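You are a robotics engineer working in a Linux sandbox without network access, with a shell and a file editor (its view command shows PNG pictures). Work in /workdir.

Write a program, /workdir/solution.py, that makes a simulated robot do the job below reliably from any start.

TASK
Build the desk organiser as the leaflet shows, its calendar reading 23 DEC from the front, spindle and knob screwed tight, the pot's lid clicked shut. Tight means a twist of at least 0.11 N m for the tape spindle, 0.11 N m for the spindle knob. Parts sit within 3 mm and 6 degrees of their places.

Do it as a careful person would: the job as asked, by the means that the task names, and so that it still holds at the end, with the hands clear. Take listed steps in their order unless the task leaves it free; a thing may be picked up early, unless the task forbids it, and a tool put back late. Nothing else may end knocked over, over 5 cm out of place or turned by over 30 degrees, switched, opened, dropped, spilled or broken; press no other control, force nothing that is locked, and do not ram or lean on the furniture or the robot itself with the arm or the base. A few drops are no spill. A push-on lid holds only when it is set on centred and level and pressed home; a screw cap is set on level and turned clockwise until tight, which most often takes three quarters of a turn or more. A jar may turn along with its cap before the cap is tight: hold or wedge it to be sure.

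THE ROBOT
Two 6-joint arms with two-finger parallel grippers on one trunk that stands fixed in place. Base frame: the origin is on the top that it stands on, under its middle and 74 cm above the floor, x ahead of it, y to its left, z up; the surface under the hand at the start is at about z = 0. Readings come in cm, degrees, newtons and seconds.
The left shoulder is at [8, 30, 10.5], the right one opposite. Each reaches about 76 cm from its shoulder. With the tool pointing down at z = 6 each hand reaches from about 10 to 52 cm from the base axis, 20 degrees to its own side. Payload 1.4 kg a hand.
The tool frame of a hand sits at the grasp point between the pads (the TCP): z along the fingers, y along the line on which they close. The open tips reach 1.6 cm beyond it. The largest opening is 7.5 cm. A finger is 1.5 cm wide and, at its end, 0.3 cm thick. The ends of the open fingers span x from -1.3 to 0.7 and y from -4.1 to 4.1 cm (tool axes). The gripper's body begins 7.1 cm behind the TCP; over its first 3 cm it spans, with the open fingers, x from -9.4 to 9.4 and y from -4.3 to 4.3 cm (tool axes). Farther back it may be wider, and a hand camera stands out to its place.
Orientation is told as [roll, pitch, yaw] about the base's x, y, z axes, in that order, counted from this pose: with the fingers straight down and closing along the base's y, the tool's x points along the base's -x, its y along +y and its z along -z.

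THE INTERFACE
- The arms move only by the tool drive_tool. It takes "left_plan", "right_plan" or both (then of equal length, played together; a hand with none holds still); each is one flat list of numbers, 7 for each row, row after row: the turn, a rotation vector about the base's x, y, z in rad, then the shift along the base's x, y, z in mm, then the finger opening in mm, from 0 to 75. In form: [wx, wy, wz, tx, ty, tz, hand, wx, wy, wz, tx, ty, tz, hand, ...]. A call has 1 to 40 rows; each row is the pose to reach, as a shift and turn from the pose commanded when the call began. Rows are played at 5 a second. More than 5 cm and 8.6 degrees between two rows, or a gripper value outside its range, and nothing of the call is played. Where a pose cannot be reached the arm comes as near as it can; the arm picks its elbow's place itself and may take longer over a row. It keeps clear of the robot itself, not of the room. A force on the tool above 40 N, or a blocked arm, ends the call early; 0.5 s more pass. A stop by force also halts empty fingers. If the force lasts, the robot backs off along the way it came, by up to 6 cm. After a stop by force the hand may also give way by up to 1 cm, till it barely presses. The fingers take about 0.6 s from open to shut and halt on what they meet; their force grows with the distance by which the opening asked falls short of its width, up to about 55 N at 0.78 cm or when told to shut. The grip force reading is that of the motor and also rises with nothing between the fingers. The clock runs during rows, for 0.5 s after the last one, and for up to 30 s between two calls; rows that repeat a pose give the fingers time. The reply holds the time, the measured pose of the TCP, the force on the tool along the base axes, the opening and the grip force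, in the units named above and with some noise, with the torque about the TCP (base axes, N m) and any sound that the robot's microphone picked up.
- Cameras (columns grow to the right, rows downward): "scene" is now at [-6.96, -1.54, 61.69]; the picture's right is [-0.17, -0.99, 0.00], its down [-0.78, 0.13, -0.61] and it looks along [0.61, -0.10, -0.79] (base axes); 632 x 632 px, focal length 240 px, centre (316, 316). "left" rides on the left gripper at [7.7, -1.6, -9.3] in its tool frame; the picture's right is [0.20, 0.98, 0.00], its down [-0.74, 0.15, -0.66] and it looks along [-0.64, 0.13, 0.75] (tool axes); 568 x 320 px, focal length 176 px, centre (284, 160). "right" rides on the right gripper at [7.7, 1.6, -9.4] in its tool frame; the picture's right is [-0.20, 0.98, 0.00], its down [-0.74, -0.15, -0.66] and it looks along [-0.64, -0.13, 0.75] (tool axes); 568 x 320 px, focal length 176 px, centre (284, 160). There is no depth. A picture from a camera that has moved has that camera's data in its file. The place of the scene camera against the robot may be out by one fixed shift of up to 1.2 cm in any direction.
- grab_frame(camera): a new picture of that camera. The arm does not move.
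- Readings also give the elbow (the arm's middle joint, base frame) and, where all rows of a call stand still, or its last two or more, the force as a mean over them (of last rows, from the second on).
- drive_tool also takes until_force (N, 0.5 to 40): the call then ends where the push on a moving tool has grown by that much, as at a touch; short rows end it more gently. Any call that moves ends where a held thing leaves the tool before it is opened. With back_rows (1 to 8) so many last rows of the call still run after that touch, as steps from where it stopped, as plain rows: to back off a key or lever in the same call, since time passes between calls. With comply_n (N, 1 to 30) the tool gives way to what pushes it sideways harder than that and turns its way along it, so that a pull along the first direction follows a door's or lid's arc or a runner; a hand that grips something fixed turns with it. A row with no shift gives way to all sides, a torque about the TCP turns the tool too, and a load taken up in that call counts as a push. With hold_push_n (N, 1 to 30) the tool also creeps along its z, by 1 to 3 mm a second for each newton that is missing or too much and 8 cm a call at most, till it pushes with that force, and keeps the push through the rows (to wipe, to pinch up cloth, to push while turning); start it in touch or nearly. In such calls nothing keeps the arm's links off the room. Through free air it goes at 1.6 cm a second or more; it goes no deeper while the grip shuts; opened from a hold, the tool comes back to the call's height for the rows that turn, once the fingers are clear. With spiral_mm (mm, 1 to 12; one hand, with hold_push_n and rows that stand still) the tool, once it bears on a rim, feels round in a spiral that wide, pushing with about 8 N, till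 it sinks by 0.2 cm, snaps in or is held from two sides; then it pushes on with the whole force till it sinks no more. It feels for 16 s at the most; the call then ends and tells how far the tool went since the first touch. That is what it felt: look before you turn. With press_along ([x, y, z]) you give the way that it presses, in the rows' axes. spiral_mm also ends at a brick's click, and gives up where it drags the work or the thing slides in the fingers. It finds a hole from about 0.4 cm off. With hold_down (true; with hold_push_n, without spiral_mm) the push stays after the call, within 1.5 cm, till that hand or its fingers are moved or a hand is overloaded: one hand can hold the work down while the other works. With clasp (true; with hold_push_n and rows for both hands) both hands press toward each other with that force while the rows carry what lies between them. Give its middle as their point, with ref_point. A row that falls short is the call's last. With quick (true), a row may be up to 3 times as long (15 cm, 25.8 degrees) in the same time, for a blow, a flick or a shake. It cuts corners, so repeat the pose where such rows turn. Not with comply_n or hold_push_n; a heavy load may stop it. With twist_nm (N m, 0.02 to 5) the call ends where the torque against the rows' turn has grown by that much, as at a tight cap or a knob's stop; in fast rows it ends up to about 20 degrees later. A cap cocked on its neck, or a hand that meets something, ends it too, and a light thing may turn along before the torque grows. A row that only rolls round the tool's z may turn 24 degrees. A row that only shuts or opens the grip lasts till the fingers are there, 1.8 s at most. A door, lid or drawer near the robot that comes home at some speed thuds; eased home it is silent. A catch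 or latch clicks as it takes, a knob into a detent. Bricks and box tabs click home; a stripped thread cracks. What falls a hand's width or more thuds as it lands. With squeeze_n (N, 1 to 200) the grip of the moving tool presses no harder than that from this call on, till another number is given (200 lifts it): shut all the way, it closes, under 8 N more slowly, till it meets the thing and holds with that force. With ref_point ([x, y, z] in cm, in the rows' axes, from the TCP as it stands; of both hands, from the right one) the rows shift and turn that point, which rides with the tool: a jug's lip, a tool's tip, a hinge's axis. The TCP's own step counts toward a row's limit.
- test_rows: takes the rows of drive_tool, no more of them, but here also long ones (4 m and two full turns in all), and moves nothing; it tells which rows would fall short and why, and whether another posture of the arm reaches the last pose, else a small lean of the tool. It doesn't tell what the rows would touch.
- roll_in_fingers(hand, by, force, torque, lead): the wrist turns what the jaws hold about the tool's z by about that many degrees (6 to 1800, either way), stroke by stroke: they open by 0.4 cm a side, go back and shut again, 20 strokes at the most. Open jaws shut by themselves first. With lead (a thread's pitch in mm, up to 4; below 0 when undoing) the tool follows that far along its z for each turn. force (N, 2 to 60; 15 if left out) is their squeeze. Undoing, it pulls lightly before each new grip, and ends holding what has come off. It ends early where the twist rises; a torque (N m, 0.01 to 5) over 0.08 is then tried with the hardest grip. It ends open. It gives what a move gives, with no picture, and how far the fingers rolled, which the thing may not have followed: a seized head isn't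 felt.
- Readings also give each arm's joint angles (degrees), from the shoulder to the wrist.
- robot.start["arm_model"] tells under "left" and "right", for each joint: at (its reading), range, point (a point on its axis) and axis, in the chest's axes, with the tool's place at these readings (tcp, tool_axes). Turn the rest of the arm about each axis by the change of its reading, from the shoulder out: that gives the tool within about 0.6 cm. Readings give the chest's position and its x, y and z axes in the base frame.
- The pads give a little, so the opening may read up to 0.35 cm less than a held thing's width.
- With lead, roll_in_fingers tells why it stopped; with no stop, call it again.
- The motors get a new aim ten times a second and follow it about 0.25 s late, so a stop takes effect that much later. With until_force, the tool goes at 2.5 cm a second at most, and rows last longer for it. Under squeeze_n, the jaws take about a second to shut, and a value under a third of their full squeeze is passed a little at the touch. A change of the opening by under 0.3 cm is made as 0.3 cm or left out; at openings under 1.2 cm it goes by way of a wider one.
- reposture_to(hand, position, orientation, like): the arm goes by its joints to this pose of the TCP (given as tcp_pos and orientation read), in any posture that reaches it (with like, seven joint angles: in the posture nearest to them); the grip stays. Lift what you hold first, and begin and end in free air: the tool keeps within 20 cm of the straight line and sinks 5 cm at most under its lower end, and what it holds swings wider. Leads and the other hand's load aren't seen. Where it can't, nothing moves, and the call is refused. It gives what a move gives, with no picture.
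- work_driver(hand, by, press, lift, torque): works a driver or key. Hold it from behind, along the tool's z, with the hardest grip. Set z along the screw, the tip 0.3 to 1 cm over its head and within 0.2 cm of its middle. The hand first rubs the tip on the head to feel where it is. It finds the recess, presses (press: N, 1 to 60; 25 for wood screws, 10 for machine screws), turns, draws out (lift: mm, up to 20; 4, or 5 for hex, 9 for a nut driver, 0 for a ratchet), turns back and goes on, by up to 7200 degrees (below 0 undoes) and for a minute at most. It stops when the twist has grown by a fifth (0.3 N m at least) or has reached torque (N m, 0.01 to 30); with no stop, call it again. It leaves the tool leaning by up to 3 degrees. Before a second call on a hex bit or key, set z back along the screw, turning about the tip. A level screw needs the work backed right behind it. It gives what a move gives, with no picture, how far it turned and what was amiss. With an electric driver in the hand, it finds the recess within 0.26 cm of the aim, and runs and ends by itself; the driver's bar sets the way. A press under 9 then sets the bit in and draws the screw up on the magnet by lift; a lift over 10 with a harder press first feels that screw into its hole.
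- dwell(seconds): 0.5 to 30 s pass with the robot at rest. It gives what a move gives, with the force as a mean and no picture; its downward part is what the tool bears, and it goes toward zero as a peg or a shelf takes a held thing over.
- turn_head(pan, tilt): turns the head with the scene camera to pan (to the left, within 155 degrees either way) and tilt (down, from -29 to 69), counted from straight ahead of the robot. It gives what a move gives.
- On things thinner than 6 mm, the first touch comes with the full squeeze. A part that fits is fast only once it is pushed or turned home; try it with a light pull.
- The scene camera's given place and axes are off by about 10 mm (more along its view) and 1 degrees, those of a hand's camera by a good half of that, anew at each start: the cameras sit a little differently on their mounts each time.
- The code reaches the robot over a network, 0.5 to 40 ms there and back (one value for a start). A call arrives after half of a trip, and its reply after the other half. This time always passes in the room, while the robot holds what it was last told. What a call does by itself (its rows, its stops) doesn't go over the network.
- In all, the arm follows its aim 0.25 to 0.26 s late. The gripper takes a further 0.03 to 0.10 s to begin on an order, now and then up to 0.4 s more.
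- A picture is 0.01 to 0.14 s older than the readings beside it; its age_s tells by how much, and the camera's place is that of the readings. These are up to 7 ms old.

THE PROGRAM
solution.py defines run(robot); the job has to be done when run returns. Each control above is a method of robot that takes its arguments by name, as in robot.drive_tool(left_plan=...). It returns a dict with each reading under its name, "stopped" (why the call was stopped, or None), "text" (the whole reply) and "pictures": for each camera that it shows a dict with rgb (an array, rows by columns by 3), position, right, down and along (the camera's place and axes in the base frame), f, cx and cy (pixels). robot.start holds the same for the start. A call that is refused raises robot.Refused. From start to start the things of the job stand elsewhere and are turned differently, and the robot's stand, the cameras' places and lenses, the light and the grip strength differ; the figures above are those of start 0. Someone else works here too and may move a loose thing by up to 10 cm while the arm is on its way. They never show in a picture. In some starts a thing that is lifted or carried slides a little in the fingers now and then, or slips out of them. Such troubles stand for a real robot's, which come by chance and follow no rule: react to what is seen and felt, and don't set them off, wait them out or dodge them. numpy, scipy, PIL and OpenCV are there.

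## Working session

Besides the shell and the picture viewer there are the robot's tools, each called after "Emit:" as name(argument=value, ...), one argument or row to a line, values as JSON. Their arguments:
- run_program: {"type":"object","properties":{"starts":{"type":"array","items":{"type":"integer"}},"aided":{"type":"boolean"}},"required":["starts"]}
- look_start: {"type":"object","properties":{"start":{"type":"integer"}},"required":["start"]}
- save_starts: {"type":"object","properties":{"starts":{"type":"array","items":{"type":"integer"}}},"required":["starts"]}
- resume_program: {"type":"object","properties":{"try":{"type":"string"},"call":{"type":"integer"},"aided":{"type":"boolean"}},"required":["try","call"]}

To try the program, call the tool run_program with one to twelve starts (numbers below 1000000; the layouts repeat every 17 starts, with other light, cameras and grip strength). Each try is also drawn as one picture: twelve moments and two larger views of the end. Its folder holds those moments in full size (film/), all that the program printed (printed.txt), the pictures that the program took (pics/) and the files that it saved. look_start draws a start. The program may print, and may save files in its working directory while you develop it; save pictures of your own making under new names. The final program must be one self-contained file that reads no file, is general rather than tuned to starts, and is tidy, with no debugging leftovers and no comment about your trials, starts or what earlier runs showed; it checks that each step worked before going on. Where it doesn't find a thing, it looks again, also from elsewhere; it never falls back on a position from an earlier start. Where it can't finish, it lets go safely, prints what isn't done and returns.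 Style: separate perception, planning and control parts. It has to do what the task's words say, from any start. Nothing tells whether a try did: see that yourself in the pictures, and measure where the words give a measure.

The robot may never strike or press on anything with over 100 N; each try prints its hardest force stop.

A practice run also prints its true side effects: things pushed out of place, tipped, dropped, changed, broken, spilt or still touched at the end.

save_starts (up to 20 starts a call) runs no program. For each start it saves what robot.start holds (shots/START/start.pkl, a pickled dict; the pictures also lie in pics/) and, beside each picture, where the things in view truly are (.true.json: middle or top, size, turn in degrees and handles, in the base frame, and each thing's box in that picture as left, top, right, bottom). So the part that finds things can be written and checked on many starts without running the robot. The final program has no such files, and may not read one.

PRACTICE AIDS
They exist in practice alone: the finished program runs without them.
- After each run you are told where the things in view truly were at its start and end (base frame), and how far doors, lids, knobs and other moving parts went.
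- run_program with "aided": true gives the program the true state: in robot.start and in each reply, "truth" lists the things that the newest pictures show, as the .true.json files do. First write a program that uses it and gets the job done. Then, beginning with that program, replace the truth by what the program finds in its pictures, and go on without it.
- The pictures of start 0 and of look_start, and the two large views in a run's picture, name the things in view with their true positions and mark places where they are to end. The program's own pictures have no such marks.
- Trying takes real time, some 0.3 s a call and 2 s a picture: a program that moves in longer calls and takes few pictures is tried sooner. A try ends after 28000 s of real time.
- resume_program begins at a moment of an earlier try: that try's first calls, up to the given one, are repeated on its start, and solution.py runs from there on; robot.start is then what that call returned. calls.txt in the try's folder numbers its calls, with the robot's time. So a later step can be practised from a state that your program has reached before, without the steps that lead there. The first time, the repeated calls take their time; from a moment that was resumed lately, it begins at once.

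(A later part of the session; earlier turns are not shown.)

```bash
cd /workdir; cat src/40_world.py
```

```text
# ---------------------------------------------------------------------------
# Perception: finding the things and keeping track of them
# ---------------------------------------------------------------------------

SIDES = ("left", "right")
WORK_AREA = ((8, 58), (-72, 46))
LINKS = [prism(circle(5.0, sides=8), -4, length + 4) for length in (10.7, 26.4, 25.2, 7.4)]
POST = prism(circle(6.5, sides=8), 0, 70)
# A part is in its seat when it is this near to it.
SEAT_PLAY = 0.25


def tool_reading(reply, side):
    turn = Rotation.from_euler("xyz", reply[f"{side}_orientation"], degrees=True).as_matrix()
    return pose(reply[f"{side}_tcp_pos"], turn @ TOOL_DOWN)


def camera_reading(picture):
    left, _, right = np.linalg.svd(np.c_[picture["right"], picture["down"], picture["along"]])
    return pose(picture["position"], left @ right)


def grid_points(xs, ys, step):
    return np.mgrid[xs[0]:xs[1]:step, ys[0]:ys[1]:step].reshape(2, -1).T


def seat_pose(world, part):
    seat, carrier = world.base.pose @ part.kind.seat, world.things[part.kind.carrier]
    if carrier is not world.base:
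        seat = shifted(seat, (carrier.pose - seat_pose(world, carrier))[:3, 3] * [1, 1, 0])
    return seat


def seat_error(world, part):
    """The shift and the angle by which a part is off its seat."""
    local = inverse(seat_pose(world, part)) @ part.pose
    turns = Rotation.from_matrix((local @ part.kind.spins)[:, :3, :3]).magnitude()
    return local[:3, 3], angle_between(local[:3, 2], Z) if part.kind.round else turns.min()


def openness(rim, inside):
    """1 for a vessel's mouth, whose rim is brighter than its inside nearly all round, and -1 for its bottom."""
    return np.clip(np.percentile(np.log(rim / inside), 20) / 0.3 - 1, -1, 1)


class Thing(Frame):
    """A piece of the kit in the world. It has a pose only while it is known."""

    def __init__(self, belief, kind):
        super().__init__(belief, np.eye(4), np.zeros((6, 6)))
        self.kind, self.name, self.shape = kind, kind.name, kind.shape
        self.fixture = kind.seat is None
        self.placed = self.sure = self.strayed = self.seated = self.fastened = False
        self.held_width, self.origin = 0.0, None
        self.last_seen, self.searched = None, 0.0
        self.misses = 0
        self.seen = -1
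        self.turn, self.votes = 0, np.zeros(len(kind.turns))

    @property
    def known(self):
        return self.placed and (not self.seated or self.parent.known)

    @property
    def holder(self):
        return self.parent if isinstance(self.parent, Hand) else None

    @property
    def done(self):
        return self.seated and self.sure and (self.fastened or not self.kind.fastening)

    def found(self, place, covariance, parent):
        self.restart(place, covariance, parent)
        self.placed, self.sure, self.seated, self.misses = True, False, False, 0
        self.turn, self.votes = 0, -0.2 * np.array([turn[2, 2] < 0.5 for turn in self.kind.turns])

    def detach(self):
        self.attach(None)
        self.sure = self.seated = False

    def lose(self):
        self.detach()
        self.placed = False

    def unsettle(self):
        """The thing may have been disturbed."""
        self.detach()
        self.loosen(doubt(0.2, 0.2, 3, 0 if self.kind.round else 3))

    def dropped(self):
        self.lose()
        self.strayed, self.last_seen = True, self.pose[:3, 3]

    def doubted(self):
        """Several looks have not settled the matter: any attitude may be the true one."""
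        self.strayed = True
        if self.known and not self.sure:
            self.lose()

    def play(self, grasp, slide, across, cant, swing):
        """The covariance of the part between the pads, from spreads in cm and degrees."""
        slopes = adjoint(grasp) * [slide, across, slide, cant * DEG, swing * DEG, cant * DEG]
        slopes[5] *= not self.kind.round
        return slopes @ slopes.T

    def placed_solids(self):
        place = self.pose
        return [(solid, place) for solid in self.shape.solids]

    @property
    def legible(self):
        """Whether it is settled which way round the thing lies."""
        return len(self.votes) == 1 or np.diff(np.sort(self.votes))[-1] > 0.6

    def face_samples(self):
        """Each telling face's normal and points on it: two rings on a vessel's end, a grid on a block."""
        half = self.shape.size / 2
        for normal, right, up in FACES.values():
            if not self.kind.round:
                width, height = abs(right) @ half - 0.1, abs(up) @ half - 0.1
                yield normal, normal * half + grid_points((-width, width), (-height, height), 0.15) @ [right, up]
            elif normal @ Z:
                yield normal, normal * half + np.vstack([circle(half[0] - 0.12), circle(half[0] - 0.9)]) @ [right, up]

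    def read_faces(self, view, place, blockers):
        """Lets each face in view vote on which way round the thing lies."""
        kind = self.kind
        first = place @ pose(rotation=kind.turns[self.turn].T)
        for normal, local in self.face_samples():
            points = apply(first, local)
            sharpness = -unit(points.mean(0)) @ first[:3, :3] @ normal * view.focal / points[:, 2].mean()
            if sharpness < 2 or not view.shows(points).all():
                continue
            clear = ~hidden(points, blockers)
            if clear.mean() < 0.8:
                continue
            seen = view.sample(view.balanced, view.project(points[None]))[0] + 0.05
            if kind.round:
                votes = [0.75 * openness(*seen.max(1).reshape(2, -1)) * (normal @ turn)[2] for turn in kind.turns]
            else:
                grey = seen[clear].min(1) / seen[clear].min(1).mean()
                votes = [self.likeness(grey, local[clear] @ turn, normal @ turn) for turn in kind.turns]
            self.votes += min(1, (sharpness / 4.5) ** 2) * np.array(votes)
        best = int(self.votes.argmax())
        if best != self.turn:
            change = kind.turns[self.turn].T @ kind.turns[best]
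            slopes = self.belief.blank()
            slopes[:, self.at] = np.kron(np.eye(2), change.T)
            self.belief.redefine(self.at, slopes)
            self.local, self.turn = self.local @ pose(rotation=change), best

    def likeness(self, seen, local, normal):
        name, (_, right, up) = max(FACES.items(), key=lambda face: face[1][0] @ normal)
        if name not in self.kind.prints:
            return 0.8 * math.exp(-(seen.std() / 0.2) ** 2)
        at = 39.5 + np.array([-local @ up, local @ right]) / PRINT_GRAIN
        expected = ndimage.map_coordinates(self.kind.prints[name], at, order=1)
        trend, both = np.c_[local @ up, local @ right, np.ones(len(local))], np.c_[seen, expected]
        seen, expected = (both - trend @ np.linalg.lstsq(trend, both)[0]).T
        return -math.log(1.02 - max(0.0, seen @ expected / (norm(expected) * norm(seen) + 1e-9)) ** 2)


class World:
    """What is known of the hands, the cameras and the things on the table."""

    def __init__(self, start):
        self.belief = Belief()
        self.hands, self.mounts, self.cameras, self.whites = {}, {}, {}, {}
        for side in SIDES:
            reading = tool_reading(start, side)
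            self.hands[side] = Hand(self.belief, Chain(start["arm_model"][side]["point"][0]), reading)
            self.mounts[side] = inverse(reading) @ camera_reading(start["pictures"][side])
            self.cameras[side] = Frame(self.belief, self.mounts[side], doubt(0.6, 0.6, 0.5, 0.5), self.hands[side])
        self.cameras["scene"] = Frame(self.belief, camera_reading(start["pictures"]["scene"]), doubt(0.8, 1.3, 1, 1))
        self.things = {kind.name: Thing(self.belief, kind) for kind in FIXTURES + PARTS}
        self.base = self.things["base"]
        self.ground = np.insert(grid_points(*WORK_AREA, 3.0), 2, 2.5, axis=1)
        self.looks = 0

    def read(self, reply, moved, commands):
        for side, hand in self.hands.items():
            hand.follow(tool_reading(reply, side), commands if side == moved else ())
            hand.opening = reply[f"{side}_opening"]

    def grasped(self, part, hand, grasp):
        """The pads have centred the part between them, and it now moves with the hand."""
        part.origin = part.pose
        grasp = nudged(grasp, difference(part.pose @ grasp, hand.pose) * [1, 0, 1, 0, 1, 0])
        part.restart(inverse(grasp), part.play(grasp, 0.08, 0.03, 0.7, 1.5), hand)
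        part.seated, part.fastened, part.held_width = False, False, hand.opening

    def load_of(self, hand):
        return next((thing for thing in self.things.values() if thing.parent is hand), None)

    def lodge(self, part):
        """The part is in its seat, which holds it in place; a screw can be anywhere along its thread."""
        kind, seat = part.kind, seat_pose(self, part)
        local = inverse(seat) @ part.pose
        yaw = yaw_of(local) - (0 if kind.round else wrap(yaw_of(local), 2 * math.pi / len(kind.spins)))
        place = seat @ pose(local[2, 3] * (kind.proud > 0) * Z, rot_z(yaw))
        covariance = doubt(0.1 if kind.threaded else 0.04, 0.06, 0.5, 0 if kind.round else 0.7)
        part.restart(inverse(self.base.pose) @ place, covariance, self.base)
        part.seated = True

    def review(self, part):
        """Notes whether the part sits in its seat."""
        if not part.holder:
            shift, angle = seat_error(self, part)
            part.fastened &= shift[2] < SEAT_PLAY
            if max(norm(shift[:2]), shift[2] - part.kind.proud) > SEAT_PLAY or angle > 5 * DEG:
                part.attach(None)
                part.seated = False
            elif not part.seated:
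                self.lodge(part)

    def known(self):
        return [thing for thing in self.things.values() if thing.known]

    def missing(self):
        return [thing for thing in self.things.values() if not thing.placed]

    def arm_solids(self, side):
        hand = self.hands[side]
        links = [(link, pose(start, rot_between(Z, end - start)))
                 for link, start, end in zip(LINKS, hand.points, hand.points[1:])]
        return links + [(solid, hand.pose @ place) for solid, place in gripper_solids(hand.opening)]

    def floor(self, points):
        """The height of the table or board under each of some points."""
        heights = np.zeros(len(points))
        for thing in self.known():
            if thing.fixture and thing.name != "leaflet":
                local = apply(inverse(thing.pose), np.c_[points[:, :2], heights * 0])
                for solid in thing.shape.solids:
                    inside = (abs(local - solid.centre) < np.ptp(solid.corners, axis=0) / 2)[:, :2].all(1)
                    heights[inside] = np.maximum(heights[inside], solid.corners[:, 2].max())
        return heights

    def at_rest(self, thing, place):
        """The pose, covariance and parent to begin with for a thing that may be at a place.
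        A slot of the rack holds it closely; across a board's edge it may lean."""
        if thing.fixture:
            return place, doubt(1.2, 0.01, 0.5 if thing.name == "leaflet" else 0.02, 4, place), None
        for slot in thing.kind.slots:
            if norm(difference(self.things["rack"].pose @ slot, place)) < 0.3:
                return slot, doubt(0.04, 0.02, 0.3, 0.4), self.things["rack"]
        corners = apply(place, thing.shape.corners)
        around = corners + 0.8 * unit((corners - place[:3, 3]) * [1, 1, 0])
        floors = self.floor(np.vstack([around, place[:3, 3]]))
        flat = abs(floors - corners[:, 2].min()).max() < 0.15
        covariance = doubt(0.6, 0.06 if flat else 0.4, 1.0 if flat else 9.0, 9, place)
        if thing.kind.round:
            covariance[5], covariance[:, 5] = 0, 0
        return place, covariance, None

    def hidden_share(self, side, tool, target, opening, without=None):
        """How much of the place round a point the hand's camera would not see from a tool pose."""
        back = inverse(tool @ self.cameras[side].local)
        solids = [(solid, tool @ place) for solid, place in gripper_solids(opening)]
        for thing in self.known():
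            if thing is not without and not thing.fixture and norm((thing.pose[:3, 3] - target)[:2]) > 2:
                solids += thing.placed_solids()
        points = apply(back, target + np.c_[circle(1.8, sides=8), np.zeros(8)])
        return hidden(points, [(solid, back @ place, 0.0) for solid, place in solids]).mean()

    # Tracking

    def see(self, camera, picture, things=None):
        """Takes in what one picture shows of some things, or of all."""
        view = View(camera, picture, self.whites.get(camera))
        self.whites[camera] = view.white
        self.looks += 1
        if camera in SIDES:
            hand = self.hands[camera]
            hand.follow(camera_reading(picture) @ inverse(self.mounts[camera]))
            if hand.opening > 3.5 and hand.finger_fits < 8 and not self.load_of(hand):
                fit = self.fit(view, hand, finger_shape(hand.opening), [])
                if fit.quality > 0.8:
                    self.accept(view, hand, fit, 0.04, 0.1)
                    hand.finger_fits += 1
        for thing in sorted(things or self.known(), key=lambda t: (t is not self.base, not t.fixture, -t.seen)):
            if thing.known:
                self.track(view, thing)
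        return view

    def blockers(self, view, thing):
        back = inverse(self.cameras[view.camera].pose)
        rows = [(solid, back @ place, 0.15) for side in SIDES for solid, place in self.arm_solids(side)]
        for other in self.known():
            if other is not thing:
                margin = -0.1 if other.fixture or other.seated else 0.05
                rows += [(solid, back @ place, margin) for solid, place in other.placed_solids()]
        return rows

    def fit(self, view, frame, shape, blockers, extra=0.0):
        camera = self.cameras[view.camera]
        expected, slopes = relation(camera, frame)
        covariance = self.belief.spread(slopes) + extra + doubt(0.02, 0.02, 0.05, 0.05)
        return Fit(view, shape, expected, covariance, camera.pose[2, :3], blockers)

    def accept(self, view, frame, fit, shift_error, turn_error):
        """Takes in a fit, allowing for errors that its edges share."""
        _, slopes = relation(self.cameras[view.camera], frame)
        trust = np.linalg.inv(np.eye(6) + fit.information @ doubt(shift_error, shift_error, turn_error, turn_error))
        self.belief.absorb(slopes, trust @ fit.information, trust @ fit.wish)

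    def confirm(self, view, thing, fit, blockers):
        error = norm(fit.place[:3, 3]) * (0.0006 if thing is self.base else 0.0012)
        error *= 4 if thing.name == "leaflet" else 1
        self.accept(view, thing, fit, error, error / thing.shape.radius / DEG * 1.5)
        thing.seen, thing.misses = self.looks, 0
        thing.sure |= view.camera in SIDES and fit.quality > 0.8 and fit.share > 0.45 and fit.length > 70
        if thing.sure:
            thing.last_seen, thing.searched = thing.pose[:3, 3], 0.0
        if len(thing.kind.turns) > 1 and not thing.seated:
            thing.read_faces(view, fit.place, blockers)

    def track(self, view, thing):
        """Follows a thing that should be in view; one that is plainly not there is lost."""
        place = inverse(self.cameras[view.camera].pose) @ thing.pose
        if not view.shows(apply(place, thing.shape.edges[::8, :3])).any():
            return
        blockers = self.blockers(view, thing)
        fit = self.fit(view, thing, thing.shape, blockers)
        if fit.length < 40:
            return
        if thing.holder and fit.quality < 0.85 and self.notice_slide(view, thing, fit, blockers):
            return
        if fit.quality > 0.72:
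            self.confirm(view, thing, fit, blockers)
        elif (fit.share > 0.3 or thing is self.base and fit.length > 300) and (not thing.seated or self.base.seen == self.looks):
            self.retrieve(view, thing, fit, blockers)

    def notice_slide(self, view, part, plain, blockers):
        """Tries whether a held part has slid down between the pads."""
        slide = doubt(0.15, 0.7, 0, 0, part.pose) + part.play(inverse(part.local), 0, 0, 0.5, 4)
        fit = self.fit(view, part, part.shape, blockers, slide)
        slid = fit.quality > max(0.72, plain.quality + 0.15) and norm(fit.step[:3] - plain.step[:3]) > 0.35
        if slid:
            part.loosen(slide)
            self.confirm(view, part, fit, blockers)
        return slid

    def retrieve(self, view, thing, failed, blockers):
        """Tries whether a thing has only shifted a little. A part that is done is not readily doubted."""
        if thing.done and (thing.kind.threaded or failed.quality > 0.6):
            return
        if thing.fixture:
            shift = doubt(0.6, 0.05, 0.1, 2, thing.pose)
        else:
            shift = doubt(0.5, 0.4, 7, 0 if thing.kind.round else 8)
        fit = self.fit(view, thing, thing.shape, blockers, shift)
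        sunk = thing.seated and not thing.kind.proud and seat_error(self, thing)[0][2] + fit.step[2] < -0.12
        plain_view = failed.share > 0.5 or thing is self.base and failed.length > 300
        if fit.quality > max(0.8, failed.quality + 0.15) and fit.share > 0.3 and not sunk:
            thing.loosen(shift)
            self.confirm(view, thing, fit, blockers)
        elif max(fit.quality, failed.quality) < 0.55 and plain_view and not (thing.holder or thing.fastened):
            thing.misses += 2 if failed.length > 120 else 1
            if thing.misses >= (4 if thing.fixture or thing.seated else 2):
                thing.lose()

    # Searching

    def search(self, view):
        """Looks in one picture for the things that are missing, the large ones first."""
        for thing in sorted(self.missing(), key=lambda t: (not t.fixture, t.name == "leaflet", -t.shape.radius)):
            if thing.fixture or all(other.known for other in self.things.values() if other.fixture):
                self.find(view, thing)
        points = apply(inverse(self.cameras[view.camera].pose), self.ground)
        clear = view.shows(points, 12)
        clear[clear] = ~hidden(points[clear], self.blockers(view, None))
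        for thing in self.missing():
            thing.searched += clear * (view.focal / np.linalg.norm(points, axis=1) / 5) ** 2

    def likely_place(self, thing):
        """Where a missing thing was last seen, else the board on which it comes."""
        if thing.last_seen is not None:
            return thing.last_seen
        board = self.things[thing.kind.board]
        return board.pose[:3, 3] if board.known and not thing.fixture else self.ground.mean(0)

    def cover(self, view, thing):
        """The pixels that something known already explains."""
        back = inverse(self.cameras[view.camera].pose)
        solids = self.arm_solids("left") + self.arm_solids("right")
        for other in self.known():
            if thing.fixture or not other.fixture or other.name == "leaflet":
                solids += other.placed_solids()
        mask = np.zeros(view.rgb.shape[:2], np.uint8)
        for solid, place in solids:
            corners = apply(back @ place, solid.corners)
            if (corners[:, 2] > 1).mean() > 0.6:
                cv2.fillConvexPoly(mask, view.hull(corners), 1, shift=4)
        return mask > 0

    def attitudes(self, thing):
        """The places to try for a thing: rotations, each with its positions."""
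        kind = thing.kind
        if thing.fixture:
            half = {"tray": (-72, -10), "rack": (5, 46)}.get(thing.name, (-35, 20))
            spots = grid_points((38, 62) if thing.name == "leaflet" else (15, 48), half, 1.5)
            yaws = np.arange(-90, 90, 6) if thing is self.base else np.arange(-30, 31, 6)
            return [(rot_z(yaw * DEG), np.c_[spots, np.zeros(len(spots))]) for yaw in yaws]
        spots = grid_points(*WORK_AREA, 0.4 if kind.key_colour == "metal" else 0.8)
        floors, rows = self.floor(spots), []
        for rest in kind.rests + kind.falls * thing.strayed:
            places = np.c_[spots, floors - (thing.shape.corners @ rest[2]).min()]
            yaws = [0] if kind.round and rest is UPRIGHT else np.arange(0, kind.period, 15)
            rows += [(rot_z(yaw * DEG) @ rest, places) for yaw in yaws]
        homes = [self.things["rack"].pose @ slot for slot in kind.slots]
        if thing.last_seen is not None:
            homes.append(seat_pose(self, thing))
        return rows + [(home[:3, :3], home[None, :3, 3]) for home in homes]

    def candidates(self, view, thing):
        """The few poses at which the thing's colour best fills its outline."""
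        kind, back = thing.kind, inverse(self.cameras[view.camera].pose)
        covered = self.cover(view, thing)
        signs = (view.match(kind.key_colour) * ~covered).astype(np.float32)
        middle = kind.key_corners.mean(0)
        inner = middle + (kind.key_corners[np.linspace(0, len(kind.key_corners) - 1, 8).astype(int)] - middle) * 0.7
        outer = middle + (inner - middle) * 2.2
        rough = []
        for rotation, places in self.attitudes(thing):
            places = places[view.shows(apply(back, places + rotation @ middle))]
            for chunk in np.array_split(places, len(places) // 30000 + 1) if len(places) else ():
                inside, outside = (view.sample(signs, view.project(apply(back, chunk[:, None] + points @ rotation.T)))
                                   for points in (inner, outer))
                scores = inside.mean(1) - 0.7 * outside.mean(1)
                rough += [(scores[i], pose(chunk[i], rotation)) for i in np.argsort(-scores)[:60] if scores[i] > 0.15]
        rough = [place for _, place in sorted(rough, key=lambda row: -row[0])[:400]]
        fills = [view.fill(kind.key_colour, apply(back @ place, kind.key_corners), covered) for place in rough]
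        chosen = []
        for index in np.argsort(fills)[::-1]:
            if fills[index] < 0.25 or len(chosen) == 6:
                break
            gaps = [difference(rough[index], other) for other in chosen]
            near = [gap for gap in gaps if norm(gap[:3]) < 5]
            if len(near) < 3 and all(norm(gap[:3]) > 2 or norm(gap[3:]) > 0.5 for gap in near):
                chosen.append(rough[index])
        return chosen, covered

    def variants(self, thing, place):
        """Other poses with much the same outline: the base turned about, or a part that leans on a board's edge."""
        if thing is self.base:
            return [place @ pose(rotation=rot_z(math.pi))]
        corners = thing.shape.corners @ place[:3, :3].T
        floors = self.floor(place[:3, 3] + corners)
        if thing.fixture or np.ptp(floors) < 0.3:
            return []
        uphill = unit((floors - floors.mean()) @ corners * [1, 1, 0])
        tilt = rot(np.cross(uphill, Z) * math.asin(min(np.ptp(floors) / np.ptp(corners @ uphill) / 0.75, 0.7)))
        return [pose((*place[:2, 3], floors.min() - (corners @ tilt[2]).min()), tilt @ place[:3, :3])]

    def find(self, view, thing):
        """Fits a missing thing at each likely pose, and takes the best fit if it is convincing."""
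        places, covered = self.candidates(view, thing)
        needed, best = 0.85 if thing is self.base else 0.7, None
        for place in places + [other for place in places for other in self.variants(thing, place)]:
            estimate = self.at_rest(thing, place)
            thing.found(*estimate)
            blockers = self.blockers(view, thing)
            fit = self.fit(view, thing, thing.shape, blockers)
            thing.placed = False
            fill = view.fill(thing.kind.key_colour, apply(fit.place, thing.kind.key_corners), covered)
            merit = fit.quality + 0.5 * fill
            if fit.quality > needed and fit.share > 0.4 and fill > 0.3 and (best is None or merit > best[0]):
                best = merit, estimate, fit, blockers
        if best:
            thing.found(*best[1])
            self.confirm(view, thing, *best[2:])
```

```bash
cd /workdir; cat src/50_routes.py src/55_moves.py
```

```text
# ---------------------------------------------------------------------------
# Planning: free space, routes and viewpoints
# ---------------------------------------------------------------------------

ROOM = 1.6
TALLEST_PART = 10.5
# How far the gripper goes for a radian of each joint.
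LEVERS = np.array([40, 35, 30, 24, 18, 12])
PARKED = {"left": hand_pose((26, 44, 17), 35 * DEG, 8 * DEG), "right": hand_pose((6, -56, 17), -90 * DEG, 8 * DEG)}


def padded(points, pad):
    return np.c_[points, np.full(len(points), pad)]


@functools.cache
def surface_of(solid, step):
    return solid.surface(step)


def gripper_body(opening):
    """Points on the gripper, each with the padding that it needs."""
    fingers = [padded(surface_of(solid, 0.7 if solid.centre[2] > -2 else 1.3) + side * opening / 2 * Y, 0.0)
               for side, solid in FINGER_SOLIDS]
    return np.vstack(fingers + [padded(surface_of(solid, 2.4), 0.4) for solid in (RAIL, MOTOR, CAMERA_ARM)])


def loaded_body(opening, part, in_hand):
    load = [padded(apply(in_hand, surface_of(solid, 1.2)), 0.0) for solid in part.shape.solids]
    return np.vstack([gripper_body(opening)] + load)


class Space:
    """What one arm can run into; alone takes it that the other arm has made way.
    Each obstacle has the clearance that a grasp should keep from it."""

    def __init__(self, world, side, without=None, alone=False):
        self.hand = world.hands[side]
        other_arm = [] if alone else world.arm_solids(SIDES[1 - SIDES.index(side)])
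        rows = [(solid, place, 1.0, ROOM) for solid, place in other_arm + [(POST, pose())]]
        for thing in world.known():
            if thing is not without and thing.parent is not self.hand:
                pad = 0.7 if thing.name == "leaflet" or not (thing.sure or thing.fixture) else 0.0
                wish = 0.3 if thing.fixture and not pad else 0.8 if thing.seated else ROOM
                rows += [(solid, place, pad, wish) for solid, place in thing.placed_solids()]
        self.obstacles = [row[:3] for row in rows]
        self.wishes = np.array([0.3, 0.3] + [row[3] for row in rows])
        self.blind = bool(world.missing())
        self.camera = world.mounts[side][:3, 3] + (0.6, 0, -0.6)

    def own_gap(self, joints):
        """How far the camera keeps from its own upper arm, and the palm from the shoulder."""
        points, _, tools = self.hand.chain.frames(joints)
        camera, palm = (apply_each(tools, np.array([self.camera, (-1, 0, -6)])) - points[:, [1]]).swapaxes(0, 1)
        along = unit(points[:, 2] - points[:, 1])
        beside = camera - along * (camera * along).sum(1, keepdims=True).clip(0, Chain.UPPER)
        return np.minimum(np.linalg.norm(beside, axis=1) - 6.6, np.linalg.norm(palm, axis=1) - 11.7)

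    def gaps(self, joints, body):
        """For each posture, its distance from the table, from its own arm and from each obstacle."""
        points, tools = self.hand.frames_at(joints)
        shares = np.linspace(0.2, 1, 5)[:, None]
        links = [points[:, [i]] + shares * (points[:, [i + 1]] - points[:, [i]]) for i in (2, 3)]
        cloud = np.concatenate([apply_each(tools, body[:, :3])] + links, 1)
        pads = np.r_[body[:, 3], np.full(10, 4.5)]
        lowest = cloud[..., 2] - pads
        gaps = np.full((len(joints), len(self.wishes)), 2 * ROOM)
        gaps[:, 0], gaps[:, 1] = lowest.min(1), self.own_gap(joints)
        low, high = (cloud - pads[:, None]).min(1), (cloud + pads[:, None]).max(1)
        for column, (solid, place, pad) in enumerate(self.obstacles, 2):
            corners = apply(place, solid.corners)
            least, most = corners.min(0) - 2 * ROOM - pad, corners.max(0) + 2 * ROOM + pad
            near = ((high > least) & (low < most)).all(1)
            rows, columns = np.nonzero(near[:, None] & (lowest < most[2]))
            if len(rows):
                distances = solid.distance(apply(inverse(place), cloud[rows, columns])) - pads[columns] - pad
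                np.minimum.at(gaps[:, column], rows, distances)
        return gaps

    def clearance(self, joints, body):
        """For each posture, its clearance and how little a route should like it."""
        gaps = self.gaps(joints, body)
        clearance = np.minimum(gaps.min(1), gaps[:, 0] - TALLEST_PART * self.blind)
        return clearance, 0.5 * np.maximum(2 * ROOM - clearance, 0) ** 2 + 0.3 * np.maximum(TALLEST_PART + ROOM - gaps[:, 0], 0)

    def room_to_open(self, opening):
        """The nearest posture in which the fingers can safely take another opening."""
        here, change = self.hand.joints, abs(opening - self.hand.opening)
        body = np.vstack([gripper_body(width) for width in np.linspace(self.hand.opening, opening, 2 + int(change))])
        postures = np.vstack([here, self.waypoints(here, here, 12, np.random.default_rng(0))])
        lack = np.maximum(0.8 - self.gaps(postures, body).min(1), 0)
        return postures[(np.linalg.norm((postures - here) * LEVERS, axis=1) + 100 * lack).argmin()]

    def waypoints(self, start, end, count, random):
        """Postures above and between two others; where the wrist can bend no farther, the tool leans outward."""
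        chain = self.hand.chain
        shifts = random.normal(0, 0.4, (count, 3))
        shifts[:6], shifts[:, 2] = 0, 1
        shifts *= np.r_[1.5, 3, 5, 7, 10, 13, random.uniform(2, 16, count - 6)][:, None]
        a, b = (chain.solve(shifted(chain.forward(joints), shifts)) for joints in (start, end))
        middles = a + random.uniform(0, 1, (count, 6)) * (b - a)
        middles += random.normal((0, -8, 4, 0, 0, 0), (5, 12, 12, 8, 8, 15), (count, 6)) * DEG
        return np.clip(np.vstack([a, b, middles]), chain.LOW + DEG, chain.HIGH - DEG)

    def route(self, start, end, body, count=24):
        """The postures and clearances along a safe way, or None. Legs are checked once they look best."""
        if self.gaps(end[None], body).min() < -0.2:
            return None
        nodes = np.vstack([start, end, self.waypoints(start, end, count, np.random.default_rng(count))])
        clearance, dislike = self.clearance(nodes, body)

        def needed(joints):
            away = np.linalg.norm((joints[:, None] - nodes[:2]) * LEVERS, axis=2)
            return np.minimum((clearance[:2] - 0.15 + 0.1 * np.maximum(away - 8, 0)).min(1), ROOM)

        lengths = np.linalg.norm((nodes[:, None] - nodes) * LEVERS, axis=2)
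        weights = np.where(clearance >= needed(nodes), 1 + dislike, math.inf)
        costs, legs = (lengths + 1e-6) * (weights[:, None] + weights) / 2 + 1, {}
        while len(legs) < 25 * count:
            _, before = dijkstra(costs, indices=0, return_predecessors=True)
            if before[1] < 0:
                break
            way = [(before[1], 1)]
            while way[0][0]:
                way.insert(0, (before[way[0][0]], way[0][0]))
            if all(leg in legs for leg in way):
                return [np.concatenate(column) for column in zip(*(legs[leg] for leg in way))]
            for a, b in set(way) - set(legs):
                joints = np.linspace(nodes[a], nodes[b], 2 + int(lengths[a, b] / 1.5))
                gaps, dislikes = self.clearance(joints, body)
                legs[a, b] = joints, gaps
                costs[a, b] = lengths[a, b] * (1 + dislikes.mean()) + 1 if (gaps >= needed(joints)).all() else math.inf
        return self.route(start, end, body, 3 * count) if count < 70 else None


def reach_cost(hand, joints):
    margin = hand.chain.margin(joints)
    return np.where(margin > DEG, 3 * DEG / np.maximum(margin, DEG), math.inf)


def next_sight(world, part, busy):
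    """A thing that is still in doubt and the point to look at for it, or None twice."""
    here = world.hands[busy or "right"].pose[:3, 3]
    sights = [(thing, thing.pose[:3, 3]) for thing in world.known()
              if not (thing.fixture or thing.holder or thing.sure and (thing.legible or thing is not part))]
    for thing in world.missing():
        near = np.exp(-0.5 * (np.linalg.norm(world.ground - world.likely_place(thing), axis=1) / 13) ** 2)
        chance = (near + 0.01) / (1 + thing.searched) ** 2
        spread = np.exp(-(np.linalg.norm(world.ground[:, None] - world.ground, axis=2) / 8) ** 2)
        sights.append((thing, world.ground[(spread @ chance).argmax()]))
    return min(sights, key=lambda sight: norm(sight[1] - here), default=(None, None))


def plan_view(world, thing, target, earlier, busy):
    """An arm and its posture for a close look at a point, unlike the earlier camera places."""
    shapes = np.array(list(itertools.product(np.arange(-180, 180, 15) * DEG, (0, 5, 11), (4 * DEG, 14 * DEG, 28 * DEG))))
    yaws, backs, leans = shapes.T
    spots = target * [1, 1, 0] - backs[:, None] * (rot_z(yaws) @ X) + 15.5 * Z
    tools, options = hand_pose(spots, yaws, leans), []
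    for side, hand in world.hands.items():
        if world.load_of(hand):
            continue
        joints = hand.joints_for(tools)
        cameras = tools @ world.cameras[side].local
        sight = target - cameras[:, :3, 3]
        costs = reach_cost(hand, joints) + np.linalg.norm(sight, axis=1) / 4 + 1.5 * (side != busy)
        costs += np.linalg.norm((joints - hand.joints) * LEVERS, axis=1) / 40
        costs += 8 * np.maximum(0.85 - (unit(sight) * cameras[:, :3, 2]).sum(1), 0)
        if thing.known and thing.kind.round and not thing.legible:
            costs -= 15 * abs(unit(sight) @ thing.pose[:3, 2])
        if thing.known and thing.kind.slots and thing.last_seen is not None:
            costs -= 8 * abs(unit(sight) @ thing.pose[:3, 1])
        for place in earlier:
            costs += 6 * np.exp(-(np.linalg.norm(cameras[:, :3, 3] - place, axis=1) / 8) ** 2)
        options += [(costs[i], side, joints[i], tools[i]) for i in np.argsort(costs)[:40] if costs[i] < math.inf]
    spaces, best = {side: Space(world, side, alone=True) for side in SIDES}, (math.inf, None, None)
    for cost, side, joints, tool in sorted(options, key=lambda row: row[0]):
        if cost < best[0] and spaces[side].gaps(joints[None], gripper_body(WIDEST)).min() > ROOM:
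            cost += 8 * world.hidden_share(side, tool, target, WIDEST)
            best = min(best, (cost, side, joints), key=lambda row: row[0])
    return best[1:]
# ---------------------------------------------------------------------------
# Planning: grasps, and the moves that bring a part to its seat
# ---------------------------------------------------------------------------

PICK_GAP, TIGHT_GAP, RELEASE_GAP = 0.7, 0.35, 0.2
REGRASP_COST = 6.0
# grasp is the tool's pose in the part's axes, and opening that of the fingers round the part's width.
# spot is the part's pose on the table, or None for its seat, where it is to be turned by spin.
Move = collections.namedtuple("Move", "side grasp width opening spin spot")


@functools.cache
def grasps_of(kind):
    """Tool poses in a part's axes, the width between the pads in each, and its cost."""
    rows = []
    for grip in kind.grips:
        first = X if grip.closing @ Z else -Z
        for angle in np.arange(-180, 180, 7.5):
            along = rot(grip.closing * angle * DEG) @ first
            rotation = np.c_[np.cross(grip.closing, along), grip.closing, along]
            rows += [(pose(point - depth * along, rotation), grip.width, 0.4 * i + 0.8 * k)
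                     for i, point in enumerate(grip.points) for k, depth in enumerate(grip.depths)
                     if abs(angle) <= grip.lean]
    return [np.array(column) for column in zip(*rows)]


def way_out(tool):
    """The most upward direction in which open fingers can leave what is between them."""
    return unit(Z - tool[:3, 1] * tool[2, 1])


def way_out_length(part, place, tool):
    """How far the open fingers have to go to be clear of the part."""
    top = apply(place, part.shape.corners)[:, 2].max()
    return max(top + 1.0 - apply(tool, 1.6 * Z)[2], 2.0)


def screw_stroke(world, side, part, grasp, sense):
    """The postures along the longest stroke that an arm can make round a part on its stud."""
    hand, seat = world.hands[side], seat_pose(world, part)
    angles = sense * np.arange(48) * 5 * DEG
    heights = seat_error(world, part)[0][2] + PITCH * np.minimum(angles, 0) / (2 * math.pi)
    spins = rot_z(yaw_of(inverse(seat) @ hand.pose @ inverse(grasp)) + angles)
    joints = hand.joints_for(seat @ pose(heights[:, None] * Z, spins) @ grasp)
    margins = hand.chain.margin(joints)
    gaps = Space(world, side, part).gaps(joints, gripper_body(part.shape.size[0] + 2 * PICK_GAP))
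    free = (margins >= min(4 * DEG, margins[0])) & (gaps >= np.minimum(0.3, gaps[0] - 0.2)).all(1)
    return np.vstack([hand.joints, joints[1:max(2, np.r_[free, False].argmin())]])


def free_spots(world, part):
    """Poses in which the part could be put down on flat, open ground."""
    points = grid_points((13, 46), (-62, 24), 3.0)
    radius = part.shape.radius
    around = world.floor((points[:, None] + circle(radius + 1, sides=12)).reshape(-1, 2)).reshape(len(points), -1)
    floors = world.floor(points)
    room = np.linalg.norm(points[:, None] - [hand.chain.foot[:2] for hand in world.hands.values()], axis=2).min(1) - 12
    for thing in world.known():
        if thing is not part and thing.name not in ("tray", "rack"):
            level = apply(inverse(thing.pose), np.c_[points, floors + 1])
            room = np.minimum(room, thing.shape.distance(level) - radius)
    merit = np.where((np.ptp(np.c_[around, floors], axis=1) < 0.1) & (room > 1.5), np.minimum(room, 7), -math.inf)
    merit -= 0.06 * sum(np.linalg.norm(points - place[:2, 3], axis=1) for place in (part.pose, seat_pose(world, part)))
    attitudes = []
    for rest, turn in itertools.product(part.kind.rests, [UPRIGHT] if part.kind.round else part.kind.turns):
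        if abs(rest @ turn @ part.shape.size)[2] < 5 or part.kind.round:
            attitudes += [rot_z(yaw * DEG) @ rest @ turn for yaw in range(0, 360 if part.kind.round else part.kind.period, 15)]
    attitudes = np.reshape(attitudes, (-1, 3, 3))
    heights = -(attitudes[:, 2] @ part.shape.corners.T).min(1)
    spots = []
    while len(spots) < 12 and merit.max() > -math.inf:
        best = merit.argmax()
        spots.append(pose(np.r_[points[best], floors[best]] + heights[:, None] * Z, attitudes))
        merit[np.linalg.norm(points - points[best], axis=1) < 7] = -math.inf
    return np.reshape(spots, (-1, 4, 4))


class MovePlanner:
    """Searches for the cheapest chain of picks and placings, with either arm, from where a part
    lies to its seat. Costs are rough at first, and are made exact only along the best chain."""

    def __init__(self, world, part, gap):
        self.world, self.part, self.kind, self.gap = world, part, part.kind, gap
        self.grasps, self.widths, self.preferences = grasps_of(part.kind)
        if part.holder:
            self.grasps = np.concatenate([inverse(part.local)[None], self.grasps])
            self.widths, self.preferences = np.r_[part.held_width + 0.1, self.widths], np.r_[0, self.preferences]
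        self.spaces = {side: Space(world, side, part, alone=True) for side in SIDES}
        self.places, self.roles = np.zeros((0, 4, 4)), np.zeros(0, str)
        self.costs, self.exact = np.zeros((0, 2 * len(self.grasps))), set()
        self.add(part.pose @ self.kind.spins, "source")
        if part.holder:
            held = (0, len(self.grasps) * (part.holder is world.hands[SIDES[1]]))
            self.costs[:] = math.inf
            self.costs[held], self.exact = 0.0, {held}
        self.add(seat_pose(world, part) @ self.kind.spins, "seat")

    def add(self, places, role):
        upward = np.einsum("pi,gij->pgj", places[:, 2], self.grasps)
        down, cant = -upward[..., 2], abs(upward[..., 1])
        bottoms = (places[:, 2, :3] @ self.part.shape.corners.T).min(1) + places[:, 2, 3]
        lowest = (upward[..., :3] @ GRIPPER_PROFILE.T).min(-1) + upward[..., 3]
        fit = (down > 0.3) & (cant < 0.4) & (lowest > bottoms[:, None] + 0.15)
        if role == "seat" and self.kind.fastening:
            fit &= self.grasps[:, 2, 2] < -0.993
        rows, columns = np.nonzero(fit)
        tools = places[rows] @ self.grasps[columns]
        costs = np.full((len(places), 2, len(self.grasps)), math.inf)
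        for index, side in enumerate(SIDES):
            hand = self.world.hands[side]
            joints = hand.joints_for(tools)
            reach = reach_cost(hand, joints) + 5 * (role == "seat" and self.kind.fastening == "screw") * (joints[:, 5] > 0)
            costs[:, index][fit] = reach + (np.arccos(down[fit].clip(-1, 1)) / (25 * DEG)) ** 2 + 4 * cant[fit]
        costs += self.preferences / 2
        self.places, self.roles = np.concatenate([self.places, places]), np.r_[self.roles, [role] * len(places)]
        self.costs = np.vstack([self.costs, costs.reshape(-1, self.costs.shape[1])])

    def column(self, column):
        index, grasp = divmod(column, len(self.grasps))
        return SIDES[index], self.grasps[grasp], self.widths[grasp]

    def crowding(self, row, column):
        """The cost of what stands near the gripper on its way in and out."""
        side, grasp, width = self.column(column)
        space, place, seat = self.spaces[side], self.places[row], self.roles[row] == "seat"
        tool = place @ grasp
        length = max(way_out_length(self.part, place, tool), seat * (self.kind.entry + 2.0))
        joints = space.hand.joints_for(shifted(tool, np.linspace(0, length, 6)[:, None] * way_out(tool)))
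        opening = min(width + (RELEASE_GAP if seat else 2 * self.gap), WIDEST)
        body = gripper_body(opening)
        gaps = space.gaps(joints, body).min(0)
        own = (self.part.shape.distance(apply(grasp, body[:, :3])) - body[:, 3]).min()
        if min(gaps.min(), own) < (-0.1 if seat else 0.1) or space.hand.chain.margin(joints).min() < DEG / 2:
            return math.inf
        hidden_share = self.world.hidden_share(side, shifted(tool, length * Z), place[:3, 3], opening, self.part)
        return 0.6 * np.maximum(1 / (gaps.clip(0) + 0.05) - 1 / space.wishes, 0).sum() + 3 * hidden_share

    def cheapest(self):
        """The cost of the best chain by the present costs, and its links: from, column, to."""
        ahead, stages = np.where(self.roles == "seat", 0.0, math.inf), []
        for _ in range(3 if "spot" in self.roles else 1):
            landing = self.costs + np.where(self.roles == "source", math.inf, ahead)[:, None]
            total = self.costs + landing.min(0) + REGRASP_COST
            stages.append((total.argmin(1), landing.argmin(0)))
            ahead = np.where(self.roles == "seat", 0.0, total.min(1))
        row = np.where(self.roles == "source", ahead, math.inf).argmin()
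        cost, chain = ahead[row], []
        for columns, rows in reversed(stages):
            if cost < math.inf and self.roles[row] != "seat":
                chain.append((row, columns[row], rows[columns[row]]))
                row = chain[-1][2]
        return cost, chain

    def search(self, rounds):
        for _ in range(rounds):
            cost, chain = self.cheapest()
            rough = {(row, column) for start, column, end in chain for row in (start, end)} - self.exact
            if not rough:
                return cost, chain
            for entry in rough:
                self.costs[entry] += self.crowding(*entry)
            self.exact |= rough
        unchecked = np.ones(self.costs.shape, bool)
        unchecked[tuple(zip(*self.exact))] = False
        kept, self.costs = self.costs, np.where(unchecked, math.inf, self.costs)
        best, self.costs = self.cheapest(), kept
        return best

    def first_move(self):
        """The move to make now, or None."""
        cost, chain = self.search(400)
        if cost > 2 * REGRASP_COST + 6 and not self.part.seated:
            self.add(free_spots(self.world, self.part), "spot")
            cost, chain = self.search(300)
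        if cost == math.inf:
            return None
        start, column, end = chain[0]
        side, grasp, width = self.column(column)
        spin, opening = self.kind.spins[start], min(width + 2 * self.gap, WIDEST)
        if self.roles[end] == "spot":
            return Move(side, spin @ grasp, width, opening, None, self.places[end] @ inverse(spin))
        return Move(side, spin @ grasp, width, opening, self.kind.spins[end - len(self.kind.spins)] @ inverse(spin), None)


def plan_move(world, part):
    """The next move for a part, or None; where there is little room the fingers open less widely."""
    return MovePlanner(world, part, PICK_GAP).first_move() or MovePlanner(world, part, TIGHT_GAP).first_move()
```

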